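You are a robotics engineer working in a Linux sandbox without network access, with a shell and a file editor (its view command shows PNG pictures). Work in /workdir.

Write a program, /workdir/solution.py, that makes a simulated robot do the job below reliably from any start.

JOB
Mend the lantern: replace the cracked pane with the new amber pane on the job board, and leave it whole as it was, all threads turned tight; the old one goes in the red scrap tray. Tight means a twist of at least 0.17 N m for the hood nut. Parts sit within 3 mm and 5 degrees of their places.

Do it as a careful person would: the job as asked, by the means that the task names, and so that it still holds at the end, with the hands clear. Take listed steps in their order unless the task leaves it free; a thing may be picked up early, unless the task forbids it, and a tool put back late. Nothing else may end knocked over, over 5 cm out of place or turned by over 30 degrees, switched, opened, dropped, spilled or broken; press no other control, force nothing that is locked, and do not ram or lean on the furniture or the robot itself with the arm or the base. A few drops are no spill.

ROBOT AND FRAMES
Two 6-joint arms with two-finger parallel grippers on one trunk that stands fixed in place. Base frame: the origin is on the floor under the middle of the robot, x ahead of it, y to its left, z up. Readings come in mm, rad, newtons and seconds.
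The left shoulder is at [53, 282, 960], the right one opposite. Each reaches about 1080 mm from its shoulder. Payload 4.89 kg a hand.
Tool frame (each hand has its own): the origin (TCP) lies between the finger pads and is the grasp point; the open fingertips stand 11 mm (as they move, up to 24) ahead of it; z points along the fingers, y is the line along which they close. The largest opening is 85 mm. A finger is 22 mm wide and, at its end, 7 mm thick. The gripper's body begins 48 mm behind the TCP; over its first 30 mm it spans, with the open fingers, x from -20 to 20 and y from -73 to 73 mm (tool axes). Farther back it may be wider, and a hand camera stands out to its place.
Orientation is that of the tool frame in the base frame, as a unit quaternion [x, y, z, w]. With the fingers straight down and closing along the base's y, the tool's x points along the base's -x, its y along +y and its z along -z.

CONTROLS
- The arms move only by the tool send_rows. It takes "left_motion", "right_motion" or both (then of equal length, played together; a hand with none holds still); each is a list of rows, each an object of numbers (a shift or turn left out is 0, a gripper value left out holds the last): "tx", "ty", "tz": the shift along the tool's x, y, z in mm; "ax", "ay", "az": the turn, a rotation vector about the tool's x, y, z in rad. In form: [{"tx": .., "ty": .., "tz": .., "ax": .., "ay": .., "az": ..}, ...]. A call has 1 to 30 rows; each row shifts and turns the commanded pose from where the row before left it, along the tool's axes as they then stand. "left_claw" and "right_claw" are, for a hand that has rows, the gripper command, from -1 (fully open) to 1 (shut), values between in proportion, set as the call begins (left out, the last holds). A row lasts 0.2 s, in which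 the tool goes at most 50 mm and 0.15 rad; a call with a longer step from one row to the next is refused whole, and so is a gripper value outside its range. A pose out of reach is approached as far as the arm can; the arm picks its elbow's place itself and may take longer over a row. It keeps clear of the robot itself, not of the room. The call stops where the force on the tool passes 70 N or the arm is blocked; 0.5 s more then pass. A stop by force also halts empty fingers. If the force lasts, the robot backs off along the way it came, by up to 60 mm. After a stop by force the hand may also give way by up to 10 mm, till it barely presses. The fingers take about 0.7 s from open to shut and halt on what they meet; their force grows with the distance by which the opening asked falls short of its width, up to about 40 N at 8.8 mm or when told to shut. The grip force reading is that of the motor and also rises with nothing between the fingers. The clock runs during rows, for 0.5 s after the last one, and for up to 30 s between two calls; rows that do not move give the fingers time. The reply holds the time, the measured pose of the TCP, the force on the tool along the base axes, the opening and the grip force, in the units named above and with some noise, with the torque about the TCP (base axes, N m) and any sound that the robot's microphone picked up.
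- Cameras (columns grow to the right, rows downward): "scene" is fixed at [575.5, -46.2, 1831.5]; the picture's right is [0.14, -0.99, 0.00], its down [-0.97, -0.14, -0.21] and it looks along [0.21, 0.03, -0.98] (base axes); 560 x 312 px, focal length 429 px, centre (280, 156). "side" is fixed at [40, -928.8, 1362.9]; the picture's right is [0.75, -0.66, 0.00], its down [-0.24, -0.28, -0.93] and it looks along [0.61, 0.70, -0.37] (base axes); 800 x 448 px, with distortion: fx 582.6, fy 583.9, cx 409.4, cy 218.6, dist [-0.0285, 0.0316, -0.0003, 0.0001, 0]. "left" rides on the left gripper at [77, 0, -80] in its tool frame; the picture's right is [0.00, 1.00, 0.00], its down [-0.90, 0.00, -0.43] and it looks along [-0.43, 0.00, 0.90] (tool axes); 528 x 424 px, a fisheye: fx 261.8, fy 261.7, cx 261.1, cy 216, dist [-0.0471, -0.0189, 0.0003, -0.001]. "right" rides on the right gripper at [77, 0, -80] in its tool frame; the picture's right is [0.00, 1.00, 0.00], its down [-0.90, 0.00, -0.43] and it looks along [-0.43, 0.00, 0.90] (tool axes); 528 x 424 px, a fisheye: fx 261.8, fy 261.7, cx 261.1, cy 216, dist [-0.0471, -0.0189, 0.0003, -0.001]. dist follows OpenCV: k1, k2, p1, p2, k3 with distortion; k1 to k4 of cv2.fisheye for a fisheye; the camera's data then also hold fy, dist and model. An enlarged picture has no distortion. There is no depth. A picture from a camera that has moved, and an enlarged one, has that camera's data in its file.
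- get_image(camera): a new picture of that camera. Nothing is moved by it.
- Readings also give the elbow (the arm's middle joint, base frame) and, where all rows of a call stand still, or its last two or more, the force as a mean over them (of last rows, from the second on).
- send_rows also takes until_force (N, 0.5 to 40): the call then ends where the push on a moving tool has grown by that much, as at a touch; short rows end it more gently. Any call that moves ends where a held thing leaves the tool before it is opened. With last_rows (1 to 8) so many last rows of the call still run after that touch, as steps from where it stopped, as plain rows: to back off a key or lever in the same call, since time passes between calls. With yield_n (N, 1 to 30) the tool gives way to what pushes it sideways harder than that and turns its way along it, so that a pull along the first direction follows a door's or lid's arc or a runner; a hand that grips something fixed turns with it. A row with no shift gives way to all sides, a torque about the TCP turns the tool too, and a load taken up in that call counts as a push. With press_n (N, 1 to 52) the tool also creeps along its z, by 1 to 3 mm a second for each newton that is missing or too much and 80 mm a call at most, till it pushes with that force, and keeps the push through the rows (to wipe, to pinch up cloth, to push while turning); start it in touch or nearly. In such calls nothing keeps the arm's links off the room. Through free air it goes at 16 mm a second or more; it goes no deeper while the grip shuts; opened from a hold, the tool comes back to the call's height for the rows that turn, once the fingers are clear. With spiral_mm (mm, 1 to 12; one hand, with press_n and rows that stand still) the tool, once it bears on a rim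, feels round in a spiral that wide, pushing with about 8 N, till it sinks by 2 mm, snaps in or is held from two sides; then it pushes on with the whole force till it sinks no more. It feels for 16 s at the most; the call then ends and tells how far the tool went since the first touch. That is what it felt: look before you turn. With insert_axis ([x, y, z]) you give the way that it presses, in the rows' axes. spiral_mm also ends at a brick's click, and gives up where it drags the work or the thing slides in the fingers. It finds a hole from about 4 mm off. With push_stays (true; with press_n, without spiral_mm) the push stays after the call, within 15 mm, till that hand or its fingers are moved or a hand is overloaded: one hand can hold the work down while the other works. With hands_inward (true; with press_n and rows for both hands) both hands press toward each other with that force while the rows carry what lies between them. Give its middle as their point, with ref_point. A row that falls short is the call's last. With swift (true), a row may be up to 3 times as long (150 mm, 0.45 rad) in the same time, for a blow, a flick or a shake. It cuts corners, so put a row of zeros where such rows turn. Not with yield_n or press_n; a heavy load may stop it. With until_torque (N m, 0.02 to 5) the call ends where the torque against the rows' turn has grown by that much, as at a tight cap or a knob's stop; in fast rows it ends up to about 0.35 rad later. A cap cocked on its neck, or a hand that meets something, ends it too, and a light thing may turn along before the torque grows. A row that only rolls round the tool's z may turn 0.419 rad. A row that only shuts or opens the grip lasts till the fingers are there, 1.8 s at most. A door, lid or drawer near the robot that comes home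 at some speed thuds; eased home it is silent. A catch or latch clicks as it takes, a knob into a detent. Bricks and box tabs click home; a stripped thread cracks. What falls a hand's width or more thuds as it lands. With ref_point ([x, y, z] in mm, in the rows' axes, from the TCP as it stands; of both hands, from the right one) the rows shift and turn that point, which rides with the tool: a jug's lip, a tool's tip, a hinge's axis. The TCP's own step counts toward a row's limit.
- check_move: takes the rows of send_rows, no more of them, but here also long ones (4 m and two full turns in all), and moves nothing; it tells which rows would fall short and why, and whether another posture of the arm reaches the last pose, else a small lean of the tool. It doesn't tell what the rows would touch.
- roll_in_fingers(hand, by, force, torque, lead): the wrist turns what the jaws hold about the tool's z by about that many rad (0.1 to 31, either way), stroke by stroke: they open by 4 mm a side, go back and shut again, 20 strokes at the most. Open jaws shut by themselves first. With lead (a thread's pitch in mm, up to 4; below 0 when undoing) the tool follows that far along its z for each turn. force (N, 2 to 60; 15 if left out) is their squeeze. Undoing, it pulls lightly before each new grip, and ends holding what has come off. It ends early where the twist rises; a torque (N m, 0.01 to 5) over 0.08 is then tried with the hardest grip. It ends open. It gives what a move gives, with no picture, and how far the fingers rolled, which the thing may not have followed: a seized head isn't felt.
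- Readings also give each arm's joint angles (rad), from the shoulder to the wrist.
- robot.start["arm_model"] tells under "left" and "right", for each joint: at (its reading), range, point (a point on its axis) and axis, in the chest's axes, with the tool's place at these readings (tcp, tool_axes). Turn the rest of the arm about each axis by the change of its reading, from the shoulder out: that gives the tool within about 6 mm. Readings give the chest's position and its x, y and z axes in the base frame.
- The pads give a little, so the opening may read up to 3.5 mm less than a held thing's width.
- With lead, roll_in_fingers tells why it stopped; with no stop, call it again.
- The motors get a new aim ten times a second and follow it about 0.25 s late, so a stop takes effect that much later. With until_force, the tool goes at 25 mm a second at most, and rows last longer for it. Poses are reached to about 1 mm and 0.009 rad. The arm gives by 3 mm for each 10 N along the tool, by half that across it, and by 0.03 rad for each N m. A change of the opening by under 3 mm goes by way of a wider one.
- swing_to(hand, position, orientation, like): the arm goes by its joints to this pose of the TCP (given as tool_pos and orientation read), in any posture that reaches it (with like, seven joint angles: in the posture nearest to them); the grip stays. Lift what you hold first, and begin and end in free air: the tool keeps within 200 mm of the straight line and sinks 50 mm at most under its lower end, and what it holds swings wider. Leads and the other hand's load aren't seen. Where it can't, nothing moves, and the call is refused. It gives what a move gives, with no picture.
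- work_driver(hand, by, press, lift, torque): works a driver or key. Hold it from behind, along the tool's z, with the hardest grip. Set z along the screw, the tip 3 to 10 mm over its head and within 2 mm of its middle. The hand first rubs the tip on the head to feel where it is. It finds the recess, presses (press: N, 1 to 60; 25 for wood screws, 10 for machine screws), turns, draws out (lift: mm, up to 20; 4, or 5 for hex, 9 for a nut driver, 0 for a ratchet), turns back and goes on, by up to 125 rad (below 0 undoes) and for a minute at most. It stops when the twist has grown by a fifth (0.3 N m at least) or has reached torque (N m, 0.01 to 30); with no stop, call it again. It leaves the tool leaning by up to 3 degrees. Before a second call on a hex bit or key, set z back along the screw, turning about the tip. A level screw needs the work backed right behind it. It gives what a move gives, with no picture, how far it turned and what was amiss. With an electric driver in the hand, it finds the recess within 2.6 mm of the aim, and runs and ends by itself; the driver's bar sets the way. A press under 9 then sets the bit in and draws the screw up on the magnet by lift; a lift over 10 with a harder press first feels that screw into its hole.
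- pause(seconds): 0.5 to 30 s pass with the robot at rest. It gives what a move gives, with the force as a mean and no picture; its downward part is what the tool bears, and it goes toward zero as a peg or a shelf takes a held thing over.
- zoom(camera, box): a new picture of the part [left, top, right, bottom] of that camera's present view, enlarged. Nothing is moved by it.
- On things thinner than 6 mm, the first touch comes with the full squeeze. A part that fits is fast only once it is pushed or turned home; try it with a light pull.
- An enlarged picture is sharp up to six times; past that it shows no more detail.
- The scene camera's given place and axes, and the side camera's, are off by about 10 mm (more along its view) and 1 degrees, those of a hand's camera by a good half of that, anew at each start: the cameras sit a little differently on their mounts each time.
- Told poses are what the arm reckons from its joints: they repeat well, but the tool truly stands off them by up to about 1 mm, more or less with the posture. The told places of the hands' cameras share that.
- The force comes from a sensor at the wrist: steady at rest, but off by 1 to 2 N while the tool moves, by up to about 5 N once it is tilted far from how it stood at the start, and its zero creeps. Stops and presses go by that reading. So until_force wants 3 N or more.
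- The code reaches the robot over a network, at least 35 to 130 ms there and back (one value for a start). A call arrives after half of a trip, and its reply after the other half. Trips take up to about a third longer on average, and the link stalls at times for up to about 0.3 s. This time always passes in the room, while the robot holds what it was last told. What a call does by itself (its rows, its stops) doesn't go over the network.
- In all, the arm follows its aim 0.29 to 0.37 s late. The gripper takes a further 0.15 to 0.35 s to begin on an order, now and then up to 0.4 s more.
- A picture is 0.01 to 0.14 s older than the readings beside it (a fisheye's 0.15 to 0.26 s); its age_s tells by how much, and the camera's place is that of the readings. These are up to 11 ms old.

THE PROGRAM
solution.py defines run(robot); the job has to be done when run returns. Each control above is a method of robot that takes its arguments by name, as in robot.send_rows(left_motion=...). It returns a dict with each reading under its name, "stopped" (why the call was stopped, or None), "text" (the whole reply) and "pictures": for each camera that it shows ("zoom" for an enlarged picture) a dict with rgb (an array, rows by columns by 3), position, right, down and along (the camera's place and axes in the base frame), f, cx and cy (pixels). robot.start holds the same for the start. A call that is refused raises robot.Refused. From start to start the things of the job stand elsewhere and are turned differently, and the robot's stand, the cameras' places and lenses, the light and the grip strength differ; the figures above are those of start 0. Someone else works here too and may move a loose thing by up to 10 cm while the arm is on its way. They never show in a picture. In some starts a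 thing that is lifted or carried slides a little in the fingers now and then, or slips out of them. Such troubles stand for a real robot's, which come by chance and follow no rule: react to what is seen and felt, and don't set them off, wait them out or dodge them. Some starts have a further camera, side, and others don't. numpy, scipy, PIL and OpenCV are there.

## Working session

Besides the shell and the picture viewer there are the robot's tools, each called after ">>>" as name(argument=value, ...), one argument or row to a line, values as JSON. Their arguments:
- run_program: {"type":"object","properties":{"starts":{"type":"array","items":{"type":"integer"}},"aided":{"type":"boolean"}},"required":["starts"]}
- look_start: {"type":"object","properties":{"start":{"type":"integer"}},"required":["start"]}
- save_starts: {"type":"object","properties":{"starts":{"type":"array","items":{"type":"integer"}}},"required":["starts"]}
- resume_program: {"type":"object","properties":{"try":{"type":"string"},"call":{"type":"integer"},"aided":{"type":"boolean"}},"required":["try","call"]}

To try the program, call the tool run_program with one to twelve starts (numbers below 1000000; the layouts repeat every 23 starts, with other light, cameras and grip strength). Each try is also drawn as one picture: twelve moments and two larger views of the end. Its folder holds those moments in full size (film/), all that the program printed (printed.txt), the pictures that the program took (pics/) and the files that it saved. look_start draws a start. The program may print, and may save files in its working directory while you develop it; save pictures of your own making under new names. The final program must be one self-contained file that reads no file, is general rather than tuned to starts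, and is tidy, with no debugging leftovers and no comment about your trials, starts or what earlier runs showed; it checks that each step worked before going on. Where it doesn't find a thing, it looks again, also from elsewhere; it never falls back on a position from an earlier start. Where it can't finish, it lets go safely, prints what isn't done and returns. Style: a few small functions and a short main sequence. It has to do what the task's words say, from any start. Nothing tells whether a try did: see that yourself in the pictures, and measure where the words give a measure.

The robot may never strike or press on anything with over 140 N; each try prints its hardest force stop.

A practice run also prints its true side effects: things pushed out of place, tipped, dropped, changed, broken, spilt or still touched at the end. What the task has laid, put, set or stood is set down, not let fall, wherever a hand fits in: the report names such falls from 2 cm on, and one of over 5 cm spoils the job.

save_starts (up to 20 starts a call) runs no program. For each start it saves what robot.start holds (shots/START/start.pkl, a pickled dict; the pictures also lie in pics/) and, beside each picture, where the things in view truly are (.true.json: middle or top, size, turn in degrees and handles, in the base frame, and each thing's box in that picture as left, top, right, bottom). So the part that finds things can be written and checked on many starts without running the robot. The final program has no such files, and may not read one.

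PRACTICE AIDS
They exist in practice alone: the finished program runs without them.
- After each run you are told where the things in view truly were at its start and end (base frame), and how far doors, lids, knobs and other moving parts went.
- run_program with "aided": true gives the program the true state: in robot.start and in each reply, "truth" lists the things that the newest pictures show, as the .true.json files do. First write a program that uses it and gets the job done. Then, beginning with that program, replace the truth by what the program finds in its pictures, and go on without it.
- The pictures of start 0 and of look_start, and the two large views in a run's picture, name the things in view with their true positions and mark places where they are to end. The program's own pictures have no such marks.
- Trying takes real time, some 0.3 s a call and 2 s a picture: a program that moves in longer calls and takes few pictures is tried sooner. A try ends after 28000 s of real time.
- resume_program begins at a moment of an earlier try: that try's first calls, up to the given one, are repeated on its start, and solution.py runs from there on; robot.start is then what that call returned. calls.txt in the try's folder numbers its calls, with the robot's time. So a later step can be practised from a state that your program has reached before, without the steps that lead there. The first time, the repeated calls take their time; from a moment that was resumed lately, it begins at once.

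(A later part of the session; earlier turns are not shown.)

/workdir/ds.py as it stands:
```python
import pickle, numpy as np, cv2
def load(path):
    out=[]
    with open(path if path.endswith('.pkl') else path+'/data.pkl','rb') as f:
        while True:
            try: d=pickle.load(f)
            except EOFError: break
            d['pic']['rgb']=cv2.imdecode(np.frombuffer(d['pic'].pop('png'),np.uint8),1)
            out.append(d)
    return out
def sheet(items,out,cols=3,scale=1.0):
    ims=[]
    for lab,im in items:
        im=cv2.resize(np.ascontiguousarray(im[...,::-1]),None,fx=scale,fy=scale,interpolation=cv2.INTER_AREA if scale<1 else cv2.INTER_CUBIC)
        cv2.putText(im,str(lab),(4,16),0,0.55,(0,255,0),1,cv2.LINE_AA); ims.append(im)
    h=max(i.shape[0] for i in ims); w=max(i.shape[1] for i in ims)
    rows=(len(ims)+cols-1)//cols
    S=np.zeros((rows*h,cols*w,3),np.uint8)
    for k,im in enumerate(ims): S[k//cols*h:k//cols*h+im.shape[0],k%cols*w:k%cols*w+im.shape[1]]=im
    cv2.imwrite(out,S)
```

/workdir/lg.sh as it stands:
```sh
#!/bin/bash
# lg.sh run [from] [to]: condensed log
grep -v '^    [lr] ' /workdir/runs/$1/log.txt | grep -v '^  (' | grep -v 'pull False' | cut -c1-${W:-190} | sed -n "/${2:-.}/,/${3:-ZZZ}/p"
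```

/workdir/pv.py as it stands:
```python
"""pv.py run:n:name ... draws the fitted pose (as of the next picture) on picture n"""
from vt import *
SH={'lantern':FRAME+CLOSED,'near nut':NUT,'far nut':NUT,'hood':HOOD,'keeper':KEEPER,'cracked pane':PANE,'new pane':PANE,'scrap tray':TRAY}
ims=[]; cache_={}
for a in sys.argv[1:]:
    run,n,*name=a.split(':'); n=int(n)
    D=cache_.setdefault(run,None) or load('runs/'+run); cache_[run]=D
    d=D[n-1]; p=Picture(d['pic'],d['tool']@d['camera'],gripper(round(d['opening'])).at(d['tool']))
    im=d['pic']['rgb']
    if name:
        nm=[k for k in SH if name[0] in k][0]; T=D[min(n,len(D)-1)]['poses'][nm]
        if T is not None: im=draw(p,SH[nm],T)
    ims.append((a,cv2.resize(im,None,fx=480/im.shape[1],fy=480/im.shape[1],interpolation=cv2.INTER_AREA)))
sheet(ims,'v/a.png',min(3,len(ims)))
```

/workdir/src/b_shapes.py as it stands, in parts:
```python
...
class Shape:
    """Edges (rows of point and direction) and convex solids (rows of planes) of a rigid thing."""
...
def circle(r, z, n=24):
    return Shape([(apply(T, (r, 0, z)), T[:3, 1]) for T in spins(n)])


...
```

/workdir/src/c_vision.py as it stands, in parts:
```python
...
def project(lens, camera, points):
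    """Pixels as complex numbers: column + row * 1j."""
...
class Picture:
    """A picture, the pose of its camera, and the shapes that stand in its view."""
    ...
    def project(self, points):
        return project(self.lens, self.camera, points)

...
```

```bash
cd /workdir; sed -n '/screw_on near/,$p' runs/022_start48/log.txt | grep -v '(hunt' | cut -c1-175 | head -120 | awk '!/^    [lr]/ || /stopped/ || c++<45' | head -95
```

```text
== screw_on near nut
    l t=605.3 n=7 [667.8, 27.8, 1003.3] F [-0.3, 1.2, 0.2] Tz 0.0 op 85.1 {'t_claw': -1.0} 
  (tint 0.28
  identify near nut True #68 0.95 0.87 0.84 0.52 [697.8  28.2 755.    0.    0.    0. ] -> [697.9  28.7 755.   -0.    0.    0. ] 
    l t=607.9 n=7 [795.4, -1.0, 1002.4] F [-0.5, 0.7, 0.4] Tz -0.01 op 85.1 {'t_claw': -1.0} 
  identify lantern True #69 0.69 0.67 0.65 0.35 [825.9  -0.8 755.1  -0.1  -0.1   0.6] -> [825.3  -0.9 755.1  -0.2  -0.    0.6] 
  stroke left -18 150
    l t=611.4 n=7 [697.6, 28.7, 988.1] F [0.0, 1.2, 0.4] Tz -0.03 op 40.5 {'t_claw': 0.05} 
    l t=618.8 n=15 [697.5, 28.5, 833.1] F [0.2, 0.7, 0.6] Tz 0.0 op 40.5 {'_force': 8.0} 
  sight near nut True #70 0.83 [698.   28.3 755.   -0.    0.  -15. ] 
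    l t=620.4 n=3 [697.9, 28.3, 801.2] F [-0.3, 0.3, 0.7] Tz 0.01 op 40.5  
    l t=622.1 n=5 [697.7, 28.3, 780.9] F [-0.6, 1.0, 0.6] Tz -0.02 op 40.5 {'_force': 4.0} 
    l t=623.7 n=1 [697.8, 28.3, 780.9] F [-0.6, 1.2, 0.6] Tz -0.03 op 0.0 {'t_claw': 1.0} 
TROUBLE the fingers missed the near nut
    l t=625.3 n=2 [697.7, 28.3, 780.9] F [-0.7, 0.8, 0.7] Tz -0.02 op 12.0 {'t_claw': 0.72} 
    l t=634.3 n=18 [696.7, 28.6, 987.8] F [-0.1, 0.6, 0.1] Tz -0.01 op 12.0 {'_force': 15.0} 
    l t=637.3 n=6 [667.3, 27.4, 1003.0] F [-0.1, 0.5, 0.3] Tz -0.02 op 84.7 {'t_claw': -1.0} 
  identify near nut False #71 0.02 0.02 0.02 0.02 [698.   28.3 755.   -0.    0.  -15. ] -> [698.   28.3 755.   -0.    0.  -15. ] 
    l t=640.6 n=10 [794.4, 219.0, 1004.2] F [-0.1, 0.0, 0.0] Tz -0.01 op 85.1 {'t_claw': -1.0} 
  (tint 0.95
  identify near nut True #73 0.88 0.73 0.46 0.45 [722.9 -63.1 755.    0.    0.    0. ] -> [722.8 -63.3 754.7   2.1   0.2   0. ] 
  hunt near nut True #73 0.88 0.73 0.46 0.45
    l t=644.2 n=9 [793.7, -1.1, 1002.8] F [-0.1, 0.6, 0.5] Tz -0.01 op 85.1 {'t_claw': -1.0} 
  identify lantern True #74 0.66 0.66 0.60 0.32 [825.3  -0.9 755.1  -0.2  -0.    0.6] -> [825.5  -1.  755.1  -0.2  -0.    0.7] 
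  stroke left -18 150
    l t=647.0 n=6 [724.5, 28.8, 1003.2] F [-0.5, 0.8, 0.3] Tz -0.02 op 84.7 {'t_claw': -1.0} 
  spot near nut 75 [-130.   30.    0.]
  plan near nut ('right', (30, 16), (30, 15), array([695.5,  29. , 755.1,   0. ,   0. ,  90. ]))
    l t=651.3 n=13 [538.5, 339.5, 1078.4] F [-0.2, 0.6, 0.2] Tz -0.02 op 84.7  
    r t=655.3 n=12 [718.1, -67.1, 991.9] F [-0.6, -0.9, -0.3] Tz 0.02 op 40.5 {'t_claw': 0.05} 
    r t=662.7 n=15 [718.6, -66.6, 837.1] F [-0.5, -0.3, 0.1] Tz 0.0 op 40.5 {'_force': 8.0} 
  sight near nut True #76 0.79 [722.  -61.7 754.7   1.8  -1.5  90. ] 
    r t=664.2 n=3 [717.7, -65.0, 804.7] F [-0.3, -0.5, -0.3] Tz 0.01 op 40.5  
    r t=665.6 n=3 [717.9, -65.2, 803.8] F [-0.6, -0.5, 0.2] Tz 0.01 op 40.5  
    r t=667.3 n=5 [717.8, -65.0, 782.6] F [-0.4, 0.1, -0.3] Tz -0.01 op 40.5 {'_force': 4.0} 
    r t=668.9 n=1 [717.8, -65.0, 782.4] F [-0.3, -0.2, 0.3] Tz 0.0 op 24.9 {'t_claw': 1.0} 
    r t=670.9 n=6 [718.4, -64.7, 807.5] F [-0.4, -0.2, -0.7] Tz -0.01 op 24.9 {'_force': 8.0} 
    r t=672.9 n=15 [719.7, -65.2, 931.3] F [0.0, 0.1, -1.1] Tz -0.02 op 0.0  ['stopped in row 8 (right hand): the held thing left the tool; the commanded pose is now the measu
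TROUBLE the near nut slipped out of the fingers
    r t=674.7 n=2 [718.0, -65.0, 930.7] F [-0.5, 0.1, 0.2] Tz -0.02 op 12.0 {'t_claw': 0.72} 
    r t=677.9 n=6 [717.8, -64.8, 990.7] F [-0.1, -0.4, -0.1] Tz -0.02 op 12.0 {'_force': 15.0} 
    r t=681.2 n=9 [691.6, -62.0, 1003.0] F [0.0, 0.1, -0.3] Tz -0.01 op 85.1 {'t_claw': -1.0} 
  identify near nut False #77 0.25 0.23 0.21 0.13 [722.  -61.7 754.7   1.8  -1.5  90. ] -> [722.  -61.7 754.7   1.8  -1.5  90. ] 
    r t=683.5 n=5 [689.9, -64.9, 1003.0] F [0.5, 0.1, -0.3] Tz -0.01 op 85.1 {'t_claw': -1.0} 
  (tint 0.85
  identify near nut True #79 0.79 0.79 0.75 0.74 [694.8 -28.4 755.    0.    0.    0. ] -> [ 697.   -25.5  769.     0.  -180.     0. ] 
  hunt near nut True #79 0.79 0.79 0.75 0.74
    r t=686.7 n=7 [795.8, -0.6, 1002.8] F [-0.4, -0.2, -0.4] Tz -0.01 op 85.1 {'t_claw': -1.0} 
  identify lantern True #80 0.68 0.68 0.66 0.43 [825.5  -1.  755.1  -0.2  -0.    0.7] -> [826.7  -1.2 755.1  -0.   -0.   -0. ] 
  stroke left -18 150
    r t=689.4 n=6 [726.7, 29.2, 1002.9] F [0.1, -0.1, 0.1] Tz -0.01 op 85.1 {'t_claw': -1.0} 
  spot near nut 81 [-130.   30.    0.]
  plan near nut None
  plan near nut None
  plan near nut ('right', (30, 35), (-90, 55), array([672.7,  11.8, 767.3, -69.3,  69.3,  69.3]))
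    r t=710.1 n=10 [692.9, -28.1, 991.0] F [-1.0, 0.0, 0.4] Tz -0.03 op 40.5 {'t_claw': 0.05} 
    r t=717.5 n=15 [693.1, -27.6, 835.5] F [-0.5, -0.6, 0.1] Tz 0.02 op 40.5 {'_force': 8.0} 
  sight near nut True #82 0.82 [697.2 -25.7 769.  173.9  46.6  -0. ] 
    r t=719.0 n=3 [693.2, -27.8, 803.4] F [-1.0, -0.3, 0.2] Tz 0.0 op 40.5  
    r t=720.8 n=5 [693.2, -27.7, 783.2] F [-0.2, -0.5, 0.3] Tz 0.04 op 40.5 {'_force': 4.0} 
    r t=722.4 n=1 [693.2, -27.7, 783.1] F [-0.9, -0.3, 0.3] Tz 0.01 op 24.9 {'t_claw': 1.0} 
    r t=724.3 n=6 [693.3, -27.7, 807.9] F [-0.4, -0.3, -0.3] Tz 0.0 op 24.9 {'_force': 8.0} 
    r t=731.1 n=30 [674.3, -4.1, 987.9] F [-0.1, 1.3, -0.4] Tz -0.03 op 24.9  
    r t=732.5 n=3 [673.1, -2.2, 987.7] F [-0.1, 1.1, -0.1] Tz -0.03 op 24.9  
    r t=741.7 n=19 [673.2, -1.7, 787.7] F [-0.7, 1.4, 0.3] Tz -0.1 op 24.9 {'_force': 8.0} 
    r t=743.6 n=15 [673.1, -2.1, 778.4] F [-0.4, 1.3, 1.7] Tz -0.07 op 24.9 {'_force': 3.0} ['stopped in row 7 (right hand): the force on the tool changed by as much as was as
    r t=745.2 n=2 [673.1, -2.1, 778.4] F [-0.5, 1.0, 0.5] Tz -0.07 op 40.5 {'t_claw': 0.05} 
    r t=750.2 n=21 [643.0, 12.0, 1002.9] F [-0.3, -0.2, -0.1] Tz -0.01 op 85.1 {'t_claw': -1.0} 
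  identify near nut False #83 0.41 0.40 0.37 0.37 [672.7  11.8 767.3 -69.3  69.3  69.3] -> [672.7  11.8 767.3 -69.3  69.3  69.3] 
    r t=753.7 n=11 [797.1, -221.1, 1002.9] F [-0.3, 0.2, 0.0] Tz 0.0 op 85.1 {'t_claw': -1.0} 
  identify near nut False #85 0.71 0.69 0.50 0.45 [662.3  20.9 755.    0.    0.    0. ] -> [672.7  11.8 767.3 -69.3  69.3  69.3] 
  identify near nut False #86 0.48 0.48 0.46 0.42 [ 992.3 -164.1  895.     0.     0.     0. ] -> [672.7  11.8 767.3 -69.3  69.3  69.3] 
  identify near nut False #87 0.43 0.41 0.35 0.35 [ 872.3 -319.1  755.     0.     0.     0. ] -> [672.7  11.8 767.3 -69.3  69.3  69.3] 
  identify near nut False #88 0.46 0.46 0.44 0.43 [ 802.3 -274.1  895.     0.     0.     0. ] -> [672.7  11.8 767.3 -69.3  69.3  69.3] 
  hunt near nut False #88 0.46 0.46 0.44 0.43
    r t=758.8 n=10 [666.5, -0.9, 1002.7] F [-0.2, 0.1, 0.0] Tz -0.02 op 85.1 {'t_claw': -1.0} 
  (tint 0.92
  identify near nut True #90 0.78 0.78 0.78 0.43 [661.7  21.1 755.    0.    0.    0. ] -> [657.8  15.6 767.2 -47.1  80.8  47.1] 
  hunt near nut True #90 0.78 0.78 0.78 0.43
    r t=761.9 n=7 [796.9, -1.1, 1003.4] F [-0.1, 0.1, 0.1] Tz -0.01 op 85.1 {'t_claw': -1.0} 
  identify lantern True #91 0.70 0.69 0.69 0.43 [826.7  -1.2 755.1  -0.   -0.   -0. ] -> [826.5  -1.2 755.1   0.   -0.   -0.1] 
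  stroke left -18 150
    r t=764.6 n=6 [726.1, 29.1, 1002.6] F [0.5, 0.1, 0.3] Tz -0.01 op 85.1 {'t_claw': -1.0} 
  spot near nut 92 [-118.   30.    0.]
  plan near nut None
  plan near nut None
  plan near nut ('left', (-119, 0), (0, 0), array([ 713.5,   56.8,  767.3, -127.3,    0. ,  127.3]))
    r t=780.6 n=14 [540.0, -339.9, 1078.1] F [0.0, -0.1, -0.1] Tz 0.0 op 85.1  
    l t=785.8 n=19 [660.4, 22.6, 988.2] F [-0.6, 0.6, -0.2] Tz -0.01 op 40.9 {'t_claw': 0.05} 
    l t=792.7 n=15 [661.0, 22.7, 844.3] F [-0.5, 0.5, 0.5] Tz -0.01 op 40.5 {'_force': 8.0} 
  sight near nut True #93 0.73 [656.8  15.3 767.2 -46.8  80.9  46.8] 
    l t=818.9 n=15 [705.2, 56.6, 785.1] F [-0.5, 0.6, 1.5] Tz -0.01 op 23.9 {'_force': 3.0} ['stopped in row 9 (left hand): the force on the tool changed by as much as was ask
  identify near nut False #94 0.45 0.42 0.42 0.39 [ 713.5   56.8  767.3 -127.3    0.   127.3] -> [ 713.5   56.8  767.3 -127.3    0.   127.3] 
  (tint 0.86
  identify near nut True #96 0.76 0.75 0.74 0.58 [710.7  61.5 755.    0.    0.    0. ] -> [ 714.3   56.7  767.2  127.     0.5 -127.1] 
```

```bash
cd /workdir; ./lg.sh 022_start46 'scrap crack' 'fit_in new'; ./lg.sh 022_start55 'park near' 'park hood'
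```

```text
== scrap cracked pane
  identify lantern True #37 0.77 0.77 0.76 0.35 [825.5  48.3 755.6  -0.1  -0.3   0.3] -> [825.6  48.9 755.5   0.   -0.4   0.5] 
  sight cracked pane True #38 0.73 [775.4  48.4 771.1   0.   -0.4   0.4] 
  identify scrap tray True #39 0.67 0.63 0.62 0.62 [ 848.2 -241.4  755.5    0.    -0.1    0.4] -> [ 845.1 -228.3  755.4    0.     0.    -0.2] 
  plan cracked pane ('right', (90, 0), (0, 30), array([ 844.8, -303.3,  760.4,  -23.5,   23.5,   87.6]))
  sight cracked pane True #40 0.45 [775.3  48.4 771.1  -0.7  -0.  179.9] 
  identify cracked pane True #41 0.92 0.92 0.61 [ 844.8 -303.3  761.4  -69.1   69.4   69.2] -> [ 847.5 -321.4  757.5  -69.2   69.3   69.2] 
  identify scrap tray True #42 0.85 0.80 0.74 0.44 [ 845.1 -228.3  755.4    0.     0.    -0.2] -> [ 844.6 -239.7  755.6   -0.     0.2   -0.3] 
  plan cracked pane None
TROUBLE no hand can get at the cracked pane
  identify cracked pane True #43 0.95 0.95 0.75 0.70 [ 847.5 -321.4  757.5  -69.2   69.3   69.2] -> [ 848.2 -321.1  757.5  -69.1   69.3   69.2] 
== fit_in new pane
== park near nut
  identify lantern True #21 0.76 0.76 0.72 0.38 [825.1 -48.8 756.    0.1  -0.2  -0.4] -> [825.6 -48.9 756.1   0.2  -0.2  -0.3] 
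  sight near nut True #22 0.85 [774.9   1.  902.    0.2  -0.2  -0.3] 
  spot near nut 23 [-130.   30.    0.]
  stroke right 21 150
  sight near nut True #24 0.85 [774.6   1.  902.   -0.    0.   21.2] 
  pull True
  identify near nut True #25 0.94 0.89 0.88 0.43 [695.6 -18.9 756.1   0.    0.   22. ] -> [696.3 -18.6 755.9  -0.    0.    0. ] 
== park hood
```

```bash
cd /workdir; sed -n '/#96/,$p' runs/022_start48/log.txt | grep -v '(hunt' | cut -c1-175 | head -42; grep -B3 -A3 TROUBLE runs/022_start55/log.txt | cut -c1-190;  grep -B14 TROUBLE runs/022_start55/log.txt | grep -v '^    ' | cut -c1-190; python3 pv.py 022_start46:39:tray 022_start48:83:near 022_start48:85 022_start48:94:near 022_start48:79:near 022_start48:90:near
```

```text
  identify near nut True #96 0.76 0.75 0.74 0.58 [710.7  61.5 755.    0.    0.    0. ] -> [ 714.3   56.7  767.2  127.     0.5 -127.1] 
  hunt near nut True #96 0.76 0.75 0.74 0.58
    l t=829.6 n=9 [796.2, -1.2, 1002.6] F [-0.3, 0.8, 0.4] Tz -0.01 op 85.1 {'t_claw': -1.0} 
  identify lantern True #97 0.71 0.70 0.64 0.37 [826.5  -1.2 755.1   0.   -0.   -0.1] -> [825.3  -0.8 755.2  -0.1   0.    0.6] 
  stroke left -18 150
    l t=832.3 n=6 [724.9, 29.3, 1003.2] F [0.0, 0.2, 0.2] Tz -0.01 op 85.1 {'t_claw': -1.0} 
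  spot near nut 98 [-130.   14.    0.]
  plan near nut ('left', (0, 35), (-105, 55), array([695.3,  13.2, 755.2,   0. ,   0. ,   0. ]))
    l t=836.1 n=9 [694.6, 56.9, 990.6] F [1.2, 0.8, -0.3] Tz -0.09 op 40.5 {'t_claw': 0.05} 
    l t=843.1 n=15 [695.2, 56.4, 846.1] F [0.8, 1.1, 0.3] Tz -0.11 op 40.5 {'_force': 8.0} 
  sight near nut True #99 0.83 [713.3  56.9 767.2 -80.1 -61.6  80.2] 
    l t=844.6 n=3 [693.5, 57.2, 813.8] F [1.1, 1.7, 0.7] Tz -0.17 op 40.5  
    l t=846.0 n=3 [694.0, 56.3, 813.8] F [0.9, 0.8, 0.5] Tz -0.1 op 40.5  
    l t=848.2 n=7 [694.5, 56.7, 783.7] F [0.8, 1.0, -0.2] Tz -0.1 op 40.5 {'_force': 4.0} 
    l t=849.5 n=1 [694.5, 56.6, 783.7] F [1.6, 1.1, 0.0] Tz -0.12 op 23.9 {'t_claw': 1.0} 
    l t=851.5 n=6 [694.5, 57.0, 808.0] F [1.2, 1.0, -1.0] Tz -0.12 op 23.9 {'_force': 8.0} 
    l t=857.9 n=28 [691.0, -3.3, 987.5] F [1.7, 1.8, -0.3] Tz 0.09 op 23.9  
    l t=867.0 n=19 [691.1, -2.1, 789.9] F [1.9, 1.2, 0.0] Tz 0.12 op 23.9 {'_force': 8.0} 
    l t=869.1 n=15 [691.0, -2.1, 777.3] F [1.7, 1.7, 1.4] Tz 0.07 op 23.9 {'_force': 3.0} ['stopped in row 8 (left hand): the force on the tool changed by as much as was asked
    l t=870.6 n=2 [691.0, -2.0, 777.2] F [1.7, 1.6, 0.2] Tz 0.08 op 40.1 {'t_claw': 0.05} 
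    l t=876.0 n=23 [664.7, 12.6, 1003.1] F [0.0, 0.4, 0.3] Tz -0.02 op 85.1 {'t_claw': -1.0} 
  (tint 0.41
  identify near nut True #100 0.91 0.88 0.85 0.51 [695.3  13.2 755.2   0.    0.    0. ] -> [695.3  14.8 755.   -0.    0.    0. ] 
    l t=878.7 n=7 [795.0, -1.3, 1002.9] F [-0.2, 0.9, 0.1] Tz -0.02 op 85.1 {'t_claw': -1.0} 
  identify lantern True #101 0.68 0.67 0.62 0.34 [825.3  -0.8 755.2  -0.1   0.    0.6] -> [825.6  -0.8 755.1  -0.1   0.    0.6] 
  stroke left -18 150
    l t=882.3 n=7 [694.6, 13.9, 988.0] F [0.1, 0.6, 0.7] Tz -0.01 op 40.5 {'t_claw': 0.05} 
    l t=889.8 n=15 [695.2, 14.0, 833.4] F [-0.5, -0.1, 0.5] Tz -0.01 op 40.5 {'_force': 8.0} 
  sight near nut True #102 0.87 [695.1  14.  755.   -0.    0.  -15. ] 
    l t=891.3 n=3 [695.3, 14.0, 801.0] F [-1.0, 0.1, 0.3] Tz -0.01 op 40.5  
    l t=893.1 n=5 [694.7, 13.5, 781.1] F [-1.0, 0.7, 0.0] Tz -0.02 op 40.5 {'_force': 4.0} 
    l t=894.7 n=1 [695.4, 13.6, 781.0] F [-1.3, 0.7, -0.1] Tz -0.01 op 23.9 {'t_claw': 1.0} 
    l t=896.6 n=6 [694.5, 13.5, 805.8] F [-0.3, 0.5, -0.8] Tz -0.01 op 23.9 {'_force': 8.0} 
    l t=899.1 n=15 [694.9, 13.3, 975.3] F [-0.2, 0.0, -0.2] Tz 0.0 op 0.0  ['heard: thud', 'stopped in row 10 (left hand): the held thing left the tool; the commanded pose is 
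TROUBLE the near nut slipped out of the fingers
    l t=900.6 n=2 [694.8, 13.2, 975.4] F [0.4, -0.1, 0.3] Tz 0.0 op 12.0 {'t_claw': 0.72} 
    l t=901.9 n=2 [694.7, 13.2, 988.3] F [-0.3, 0.2, -0.3] Tz -0.04 op 12.0 {'_force': 15.0} 
    l t=904.7 n=6 [665.3, 13.6, 1003.0] F [0.1, 0.2, 0.2] Tz -0.03 op 85.1 {'t_claw': -1.0} 
  identify near nut False #103 0.02 0.02 0.02 0.02 [695.1  14.  755.   -0.    0.  -15. ] -> [695.1  14.  755.   -0.    0.  -15. ] 
    l t=906.9 n=5 [664.4, 13.1, 1002.9] F [-0.8, 0.0, 0.0] Tz -0.03 op 85.1 {'t_claw': -1.0} 
  identify near nut False #105 0.23 0.22 0.21 0.18 [ 822.9 -284.2  755.     0.     0.     0. ] -> [695.1  14.  755.   -0.    0.  -15. ] 
  identify near nut False #106 0.30 0.30 0.29 0.24 [ 712.9 -164.2  895.     0.     0.     0. ] -> [695.1  14.  755.   -0.    0.  -15. ] 
  plan near nut None
  plan near nut None
  plan near nut None
TROUBLE no hand can get at the near nut
    l t=609.5 n=2 [726.2, -19.4, 1003.4] F [-0.2, 0.5, 0.7] Tz 0.0 op 85.3 {'t_claw': -1.0} 
    l t=610.4 n=1 [726.2, -19.4, 1003.4] F [-0.5, 0.5, 1.0] Tz -0.01 op 85.3 {'_force': 15.0} 
    l t=612.4 n=6 [669.4, -20.6, 1004.2] F [-0.2, 0.3, 0.6] Tz 0.0 op 85.3 {'t_claw': -1.0} 
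  (tint 0.89
  identify near nut True #65 0.94 0.84 0.53 0.52 [696.3 -18.6 755.9  -0.    0.    0. ] -> [698.7 -20.2 748.2  -0.8   3.2   0. ] 
  (hunt #65 0.94 0.84 0.53 0.52
  identify lantern True #66 0.68 0.68 0.67 0.34 [826.  -50.1 756.   -0.   -0.1   0.2] -> [826.3 -50.1 756.    0.   -0.2   0.3] 
  stroke right 21 150
  spot near nut 67 [-130.  -18.    0.]
  plan near nut None
  plan near nut None
  plan near nut None
  plan near nut None
  plan near nut None
  plan near nut None
TROUBLE no hand can get at the near nut
```

View /workdir/v/a.png

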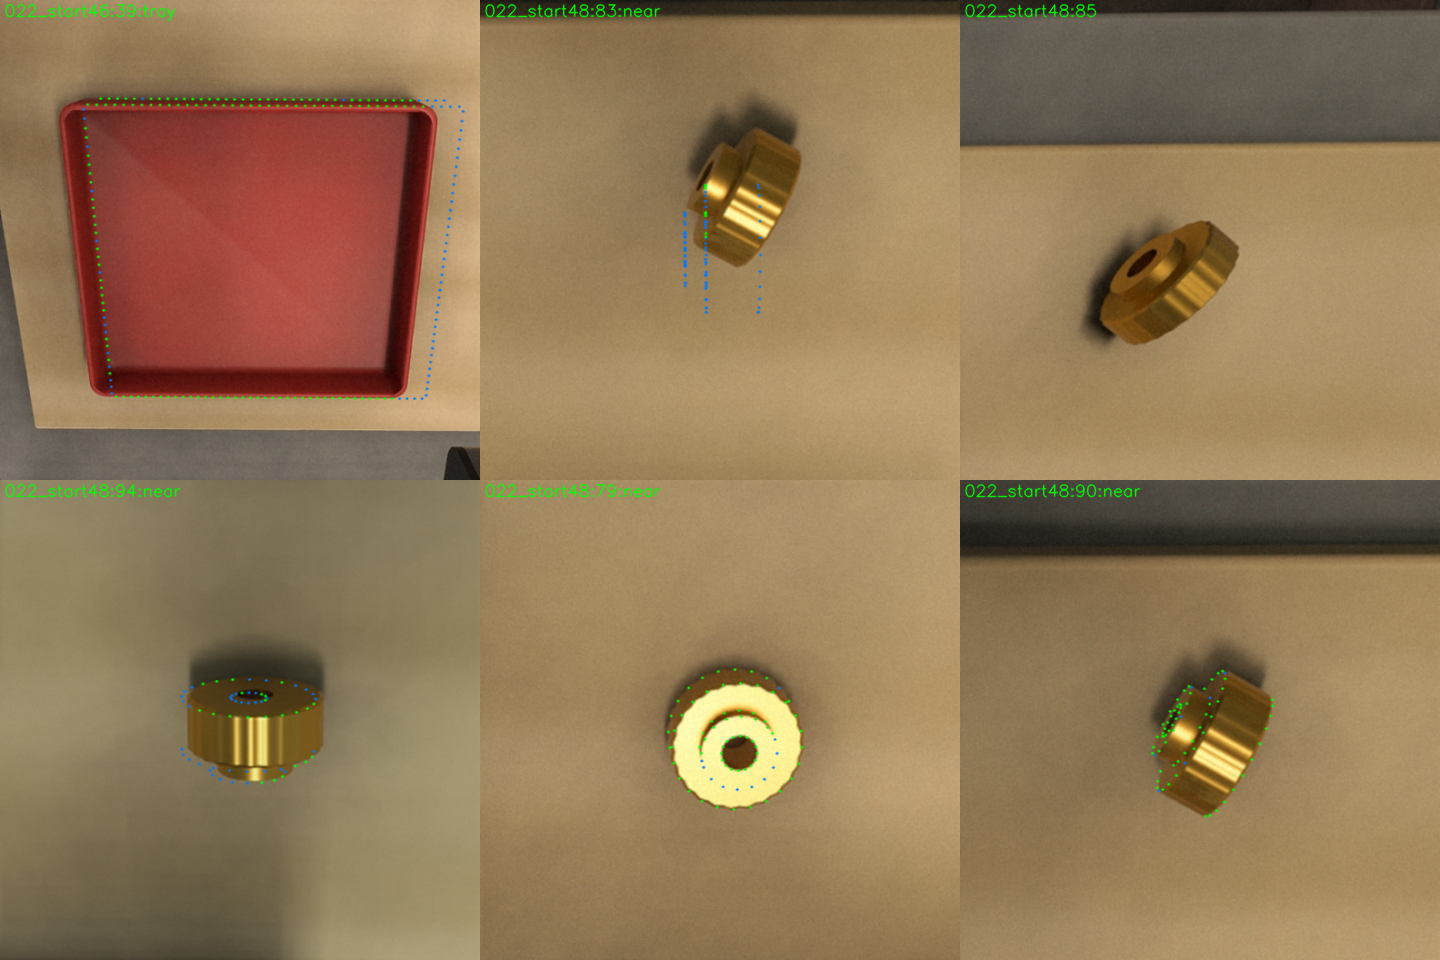

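```bash
cd /workdir; sed -n '/#103/,$p' runs/022_start48/log.txt | grep -v '^    ' | grep -v '(hunt' | cut -c1-110 | head -30; cat > u6.py <<'E'
from vt import *
D=load('runs/022_start48')
ims=[]
for d in D[103:132]:
    if d['pic'].get('model')=='fisheye':
        p=Picture(d['pic'],d['tool']@d['camera'],Shape()); a=p.project(np.array([908,-192,767.]))
        im=d['pic']['rgb'].copy(); cv2.circle(im,(int(a.real),int(a.imag)),16,(0,255,255),1); ims.append((d['n'],im))
sheet(ims[:6],'v/a.png',3)
E
python3 u6.py
```

```text
  identify near nut False #103 0.02 0.02 0.02 0.02 [695.1  14.  755.   -0.    0.  -15. ] -> [695.1  14.  755. 
  identify near nut False #105 0.23 0.22 0.21 0.18 [ 822.9 -284.2  755.     0.     0.     0. ] -> [695.1  14. 
  identify near nut False #106 0.30 0.30 0.29 0.24 [ 712.9 -164.2  895.     0.     0.     0. ] -> [695.1  14. 
  identify near nut False #107 0.34 0.30 0.29 0.29 [ 717.9 -184.2  895.     0.     0.     0. ] -> [695.1  14. 
  hunt near nut False #107 0.34 0.30 0.29 0.29
  identify near nut False #109 0.00 0.00 0.00 0.00 [778.8 -78.1 895.    0.    0.    0. ] -> [695.1  14.  755. 
  identify near nut False #110 0.00 0.00 0.00 0.00 [803.8 -78.1 895.    0.    0.    0. ] -> [695.1  14.  755. 
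  identify near nut False #111 0.33 0.33 0.30 0.29 [858.8 226.9 755.    0.    0.    0. ] -> [695.1  14.  755. 
  identify near nut False #112 0.34 0.29 0.26 0.24 [858.8 176.9 755.    0.    0.    0. ] -> [695.1  14.  755. 
  hunt near nut False #112 0.34 0.29 0.26 0.24
  identify near nut False #114 0.29 0.28 0.26 0.25 [ 814.  -298.3  755.     0.     0.     0. ] -> [695.1  14. 
  identify near nut False #115 0.34 0.28 0.27 0.26 [ 719.  -188.3  895.     0.     0.     0. ] -> [695.1  14. 
  identify near nut False #116 0.30 0.29 0.28 0.26 [ 714.  -168.3  895.     0.     0.     0. ] -> [695.1  14. 
  identify near nut False #117 0.20 0.18 0.18 0.18 [854.  226.7 755.    0.    0.    0. ] -> [695.1  14.  755. 
  hunt near nut False #117 0.20 0.18 0.18 0.18
  identify near nut False #119 0.48 0.47 0.46 0.41 [ 911.1 -194.2  755.     0.     0.     0. ] -> [695.1  14. 
  identify near nut False #120 0.50 0.49 0.49 0.44 [ 991.1 -164.2  895.     0.     0.     0. ] -> [695.1  14. 
  identify near nut False #121 0.60 0.54 0.51 0.48 [ 966.1 -234.2  895.     0.     0.     0. ] -> [695.1  14. 
  identify near nut False #122 0.46 0.39 0.38 0.37 [ 871.1 -319.2  755.     0.     0.     0. ] -> [695.1  14. 
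  hunt near nut False #122 0.46 0.39 0.38 0.37
  identify near nut False #124 0.52 0.39 0.37 0.36 [ 860.4 -344.3  755.     0.     0.     0. ] -> [695.1  14. 
  identify near nut False #125 0.47 0.46 0.44 0.43 [ 870.4 -319.3  755.     0.     0.     0. ] -> [695.1  14. 
  identify near nut False #126 0.45 0.44 0.44 0.44 [ 845.4 -274.3  755.     0.     0.     0. ] -> [695.1  14. 
  identify near nut False #127 0.50 0.47 0.46 0.45 [ 750.4 -309.3  895.     0.     0.     0. ] -> [695.1  14. 
  hunt near nut False #127 0.50 0.47 0.46 0.45
  identify near nut False #129 0.33 0.33 0.31 0.30 [854.6 227.  755.    0.    0.    0. ] -> [695.1  14.  755. 
  identify near nut False #130 0.26 0.25 0.24 0.23 [854.6 177.  755.    0.    0.    0. ] -> [695.1  14.  755. 
  hunt near nut False #130 0.26 0.25 0.24 0.23
TROUBLE cannot find the near nut
  identify near nut False #131 0.02 0.02 0.02 0.02 [695.1  14.  755.   -0.    0.  -15. ] -> [695.1  14.  755. 
```

View /workdir/v/a.png

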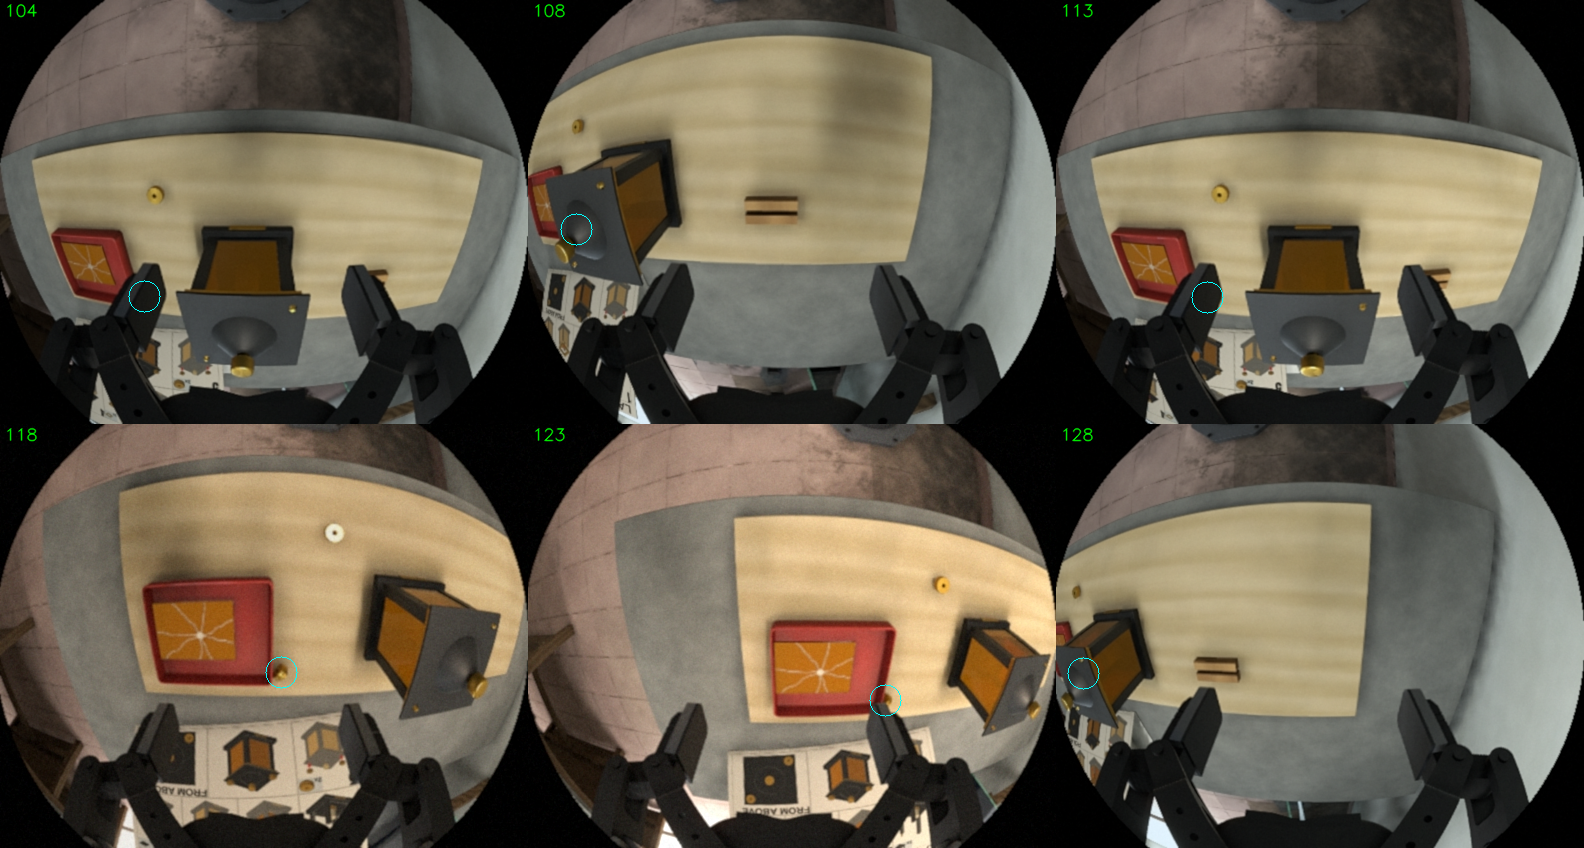

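```bash
cd /workdir; ls; wc -l src/*; cat mk.sh; cat ed.py; cat src/a_geom.py src/b_shapes.py
```

```text
__pycache__
ds.py
e1.py
e10.py
e11.py
e12.py
e13.py
e14.py
e15.py
e16.py
e2.py
e3.py
e4.py
e5.py
e6.py
e7.py
e8.py
e9.py
ed.py
lg.sh
lib.py
mk.sh
mont.py
old
pics
pv.py
runs
shots
solution.py
src
st.py
start0
summ.py
t1.py
t10.py
t2.py
t3.py
t4.py
t5.py
t6.py
t7.py
t8.py
t9.py
u1.py
u2.py
u3.py
u4.py
u5.py
u6.py
v
vt.py
   82 src/a_geom.py
   97 src/b_shapes.py
  143 src/c_vision.py
  109 src/d_arm.py
   69 src/dbg.py
  268 src/e_bench.py
  384 src/f_job.py
 1152 total
#!/bin/bash
cd /workdir; cat src/[a-f]_*.py > solution.py; [ "$1" = final ] || cat src/dbg.py >> solution.py; python3 -m py_compile solution.py && wc -l solution.py
def sub(f,*pairs):
    p=f'/workdir/src/{f}.py'; s=open(p).read()
    for a,b in zip(pairs[::2],pairs[1::2]):
        assert s.count(a)==1,(f,a,s.count(a)); s=s.replace(a,b)
    open(p,'w').write(s)
def redef(f,name,new):
    """replace a function or method by name"""
    import re
    p=f'/workdir/src/{f}.py'; L=open(p).read().split('\n')
    i=[k for k,l in enumerate(L) if re.match(rf'\s*def {name}\(',l)]; assert len(i)==1,(name,i); i=i[0]
    ind=len(L[i])-len(L[i].lstrip()); j=i+1
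    while j<len(L) and (not L[j].strip() or len(L[j])-len(L[j].lstrip())>ind): j+=1
    k=j
    while not L[k-1].strip(): k-=1
    L[i:(k if new else j)]=new.strip('\n').split('\n') if new else []
    open(p,'w').write('\n'.join(L))
"""Mends the lantern: takes it apart, swaps the cracked pane for the new one and screws it together again.

Poses are 4 x 4 matrices in mm. Things are found by fitting their edges to the pictures of the hand cameras.
"""
from collections import namedtuple
from dataclasses import dataclass
from functools import cache

import cv2
import numpy as np
from scipy.optimize import least_squares
from scipy.spatial.transform import Rotation

DEG = np.pi / 180
GRIP_AHEAD = 18.0


class Trouble(Exception):
    """A step did not work."""


# ---------------------------------------------------------------- poses

def pose(xyz=(0, 0, 0), turn=(0, 0, 0)):
    T = np.eye(4)
    T[:3, :3], T[:3, 3] = Rotation.from_rotvec(turn).as_matrix(), xyz
    return T


def spin(angle):
    return pose(turn=(0, 0, angle))


def pitch(angle):
    return pose(turn=(0, angle, 0))


def spins(n):
    return [spin(2 * np.pi * k / n) for k in range(n)]


def lifted(T, height):
    return pose((0, 0, height)) @ T


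def inv(T):
    return np.linalg.inv(T)


def apply(T, points):
    return np.asarray(points, float) @ T[:3, :3].T + T[:3, 3]


def rotvec(T):
    return Rotation.from_matrix(T[:3, :3]).as_rotvec()


def yaw_of(T):
    return np.arctan2(-T[0, 1], T[1, 1])


def distance(A, B, axes=3):
    return np.linalg.norm((A - B)[:axes, 3])


def hand_pose(point, yaw, lean=0.0):
    """Tool pose with the fingers' ends at a point, leaning about the line along which they close."""
    return pose(point, (0, 0, yaw)) @ pitch(np.pi - lean) @ pose((0, 0, -GRIP_AHEAD))


def line(start, end, step):
    shift, turn = (end - start)[:3, 3], rotvec(inv(start) @ end)
    n = int(max(np.linalg.norm(shift) / step, np.linalg.norm(turn) / 0.14)) + 1
    return [pose(shift * k / n) @ start @ pose(turn=turn * k / n) for k in range(1, n + 1)]


def arc(start, centre, angle, rise=0.0, step=0.28):
    """Poses that turn about the upright axis through a point."""
    n = int(abs(angle) / step) + 1
    return [pose(centre + (0, 0, rise * k / n), (0, 0, angle * k / n)) @ pose(-centre) @ start for k in range(1, n + 1)]


# ---------------------------------------------------------------- shapes

class Shape:
    """Edges (rows of point and direction) and convex solids (rows of planes) of a rigid thing."""

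    def __init__(self, edges=(), solids=()):
        self.edges, self.solids = np.reshape(edges, (-1, 2, 3)), list(solids)
        self.points = self.edges[:, 0]

    def __add__(self, other):
        return Shape(np.concatenate([self.edges, other.edges]), self.solids + other.solids)

    def at(self, T):
        edges = self.edges @ T[:3, :3].T + [T[:3, 3], (0, 0, 0)]
        return Shape(edges, [planes @ inv(T) for planes in self.solids])

    def contains(self, points):
        return any((points @ planes[:, :3].T + planes[:, 3]).max(1).min() < 0 for planes in self.solids)

    def heights(self, T):
        z = apply(T, self.points)[:, 2]
        return z.min(), z.max()

    def hides(self, eye, points):
        """Which points lie behind a solid, seen from the eye."""
        hidden = np.zeros(len(points), bool)
        for planes in self.solids:
            depth, slope = points @ planes[:, :3].T + planes[:, 3] + 0.15, (eye - points) @ planes[:, :3].T
            cut = -depth / np.where(slope == 0, 1e-9, slope)
            hidden |= np.where(slope < 0, cut, 0).max(1, initial=0) < np.where(slope < 0, 1, cut).min(1, initial=1)
        return hidden


def segment(a, b, step=4.0):
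    span = np.subtract(b, a)
    n = max(2, int(np.linalg.norm(span) / step))
    return Shape([(a + span * (k + 0.5) / n, span / np.linalg.norm(span)) for k in range(n)])


def outline(dx, dy, z):
    corners = [(dx / 2, dy / 2, z), (-dx / 2, dy / 2, z), (-dx / 2, -dy / 2, z), (dx / 2, -dy / 2, z)]
    return sum((segment(corners[k - 1], corners[k]) for k in range(4)), Shape())


def circle(r, z, n=24):
    return Shape([(apply(T, (r, 0, z)), T[:3, 1]) for T in spins(n)])


def block(dx, dy, low, high):
    return Shape(solids=[np.array([(1, 0, 0, -dx / 2), (-1, 0, 0, -dx / 2), (0, 1, 0, -dy / 2), (0, -1, 0, -dy / 2),
                                   (0, 0, -1, low), (0, 0, 1, -high)], float)])


def box(dx, dy, low, high):
    uprights = (segment((x, y, low), (x, y, high)) for x in (-dx / 2, dx / 2) for y in (-dy / 2, dy / 2))
    return sum(uprights, block(dx, dy, low, high) + outline(dx, dy, low) + outline(dx, dy, high))


def cylinder(r, low, high, n=24):
    planes = [(*T[:3, 0], -r) for T in spins(n)] + [(0, 0, -1, low), (0, 0, 1, -high)]
    return circle(r, low, n) + circle(r, high, n) + Shape(solids=[np.array(planes)])


def copies(shape, poses):
    return sum((shape.at(T) for T in poses), Shape())


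def stud(eye):
    """A stud's tip and flanks as seen from an eye; the origin is where its nut sits."""
    flanks = copies(segment((0, 3, -13), (0, 3, 3.5), 0.7), spins(2)).at(spin(np.arctan2(eye[1], eye[0])))
    return circle(1.8, 5) + circle(3, 3.8) + flanks


@cache
def gripper(opening):
    finger = box(24, 13, -25, 24).at(pose((0, opening / 2 + 5.5, 0))) + box(42, 40, -50, -14).at(pose((0, opening / 2 + 20, 0)))
    return copies(finger, spins(2)) + box(44, 150, -80, -48)


WRIST = box(96, 96, -260, -80) + box(64, 60, -115, -60).at(pose((74, 0, 0)))
STUDS = [pose((-50, 50, 146)), pose((50, -50, 146))]
SLOTS = [T @ pose((-50, 0, 16)) for T in spins(4)]
HOLES = [lifted(T, -146) for T in STUDS]
NUT = cylinder(12.2, 4, 14) + cylinder(7, 0, 4, 16) + circle(3.3, 14, 16) + circle(3.3, 0, 16)
HOOD = box(132, 132, 0, 4) + block(44, 44, 4, 20) + cylinder(12, 38, 52) + copies(circle(4, 4, 16), HOLES)
KEEPER = (copies(block(20, 120, 0, 10).at(pose((50, 0, 0))), spins(4))
          + copies(outline(120, 120, 0) + outline(80, 80, 0) + copies(circle(3.8, 0, 16), HOLES), [pose(), pose((0, 0, 10))]))
PANE = box(4, 88, 0, 115)
TRAY = (outline(150, 170, 28.5) + outline(150, 170, 1) + block(150, 170, 0, 4)
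        + copies(block(3, 170, 0, 28.5).at(pose((73.5, 0, 0))) + block(150, 3, 0, 28.5).at(pose((0, 83.5, 0))), spins(2)))
POST = sum((segment((x, y, 16), (x, y, 132)) for x, y in ((5, 5), (5, -10), (-5, -10), (-10, -5), (-10, 5))),
           block(15, 15, 16, 132).at(pose((-2.5, -2.5, 0))))
FRAME = (block(130, 130, 0, 16) + outline(130, 130, 8) + copies(POST.at(pose((50, 50, 0))), spins(4))
         + copies(circle(3, 4, 8), STUDS))
CLOSED = HOOD.at(pose((0, 0, 142))) + copies(NUT, STUDS)
```

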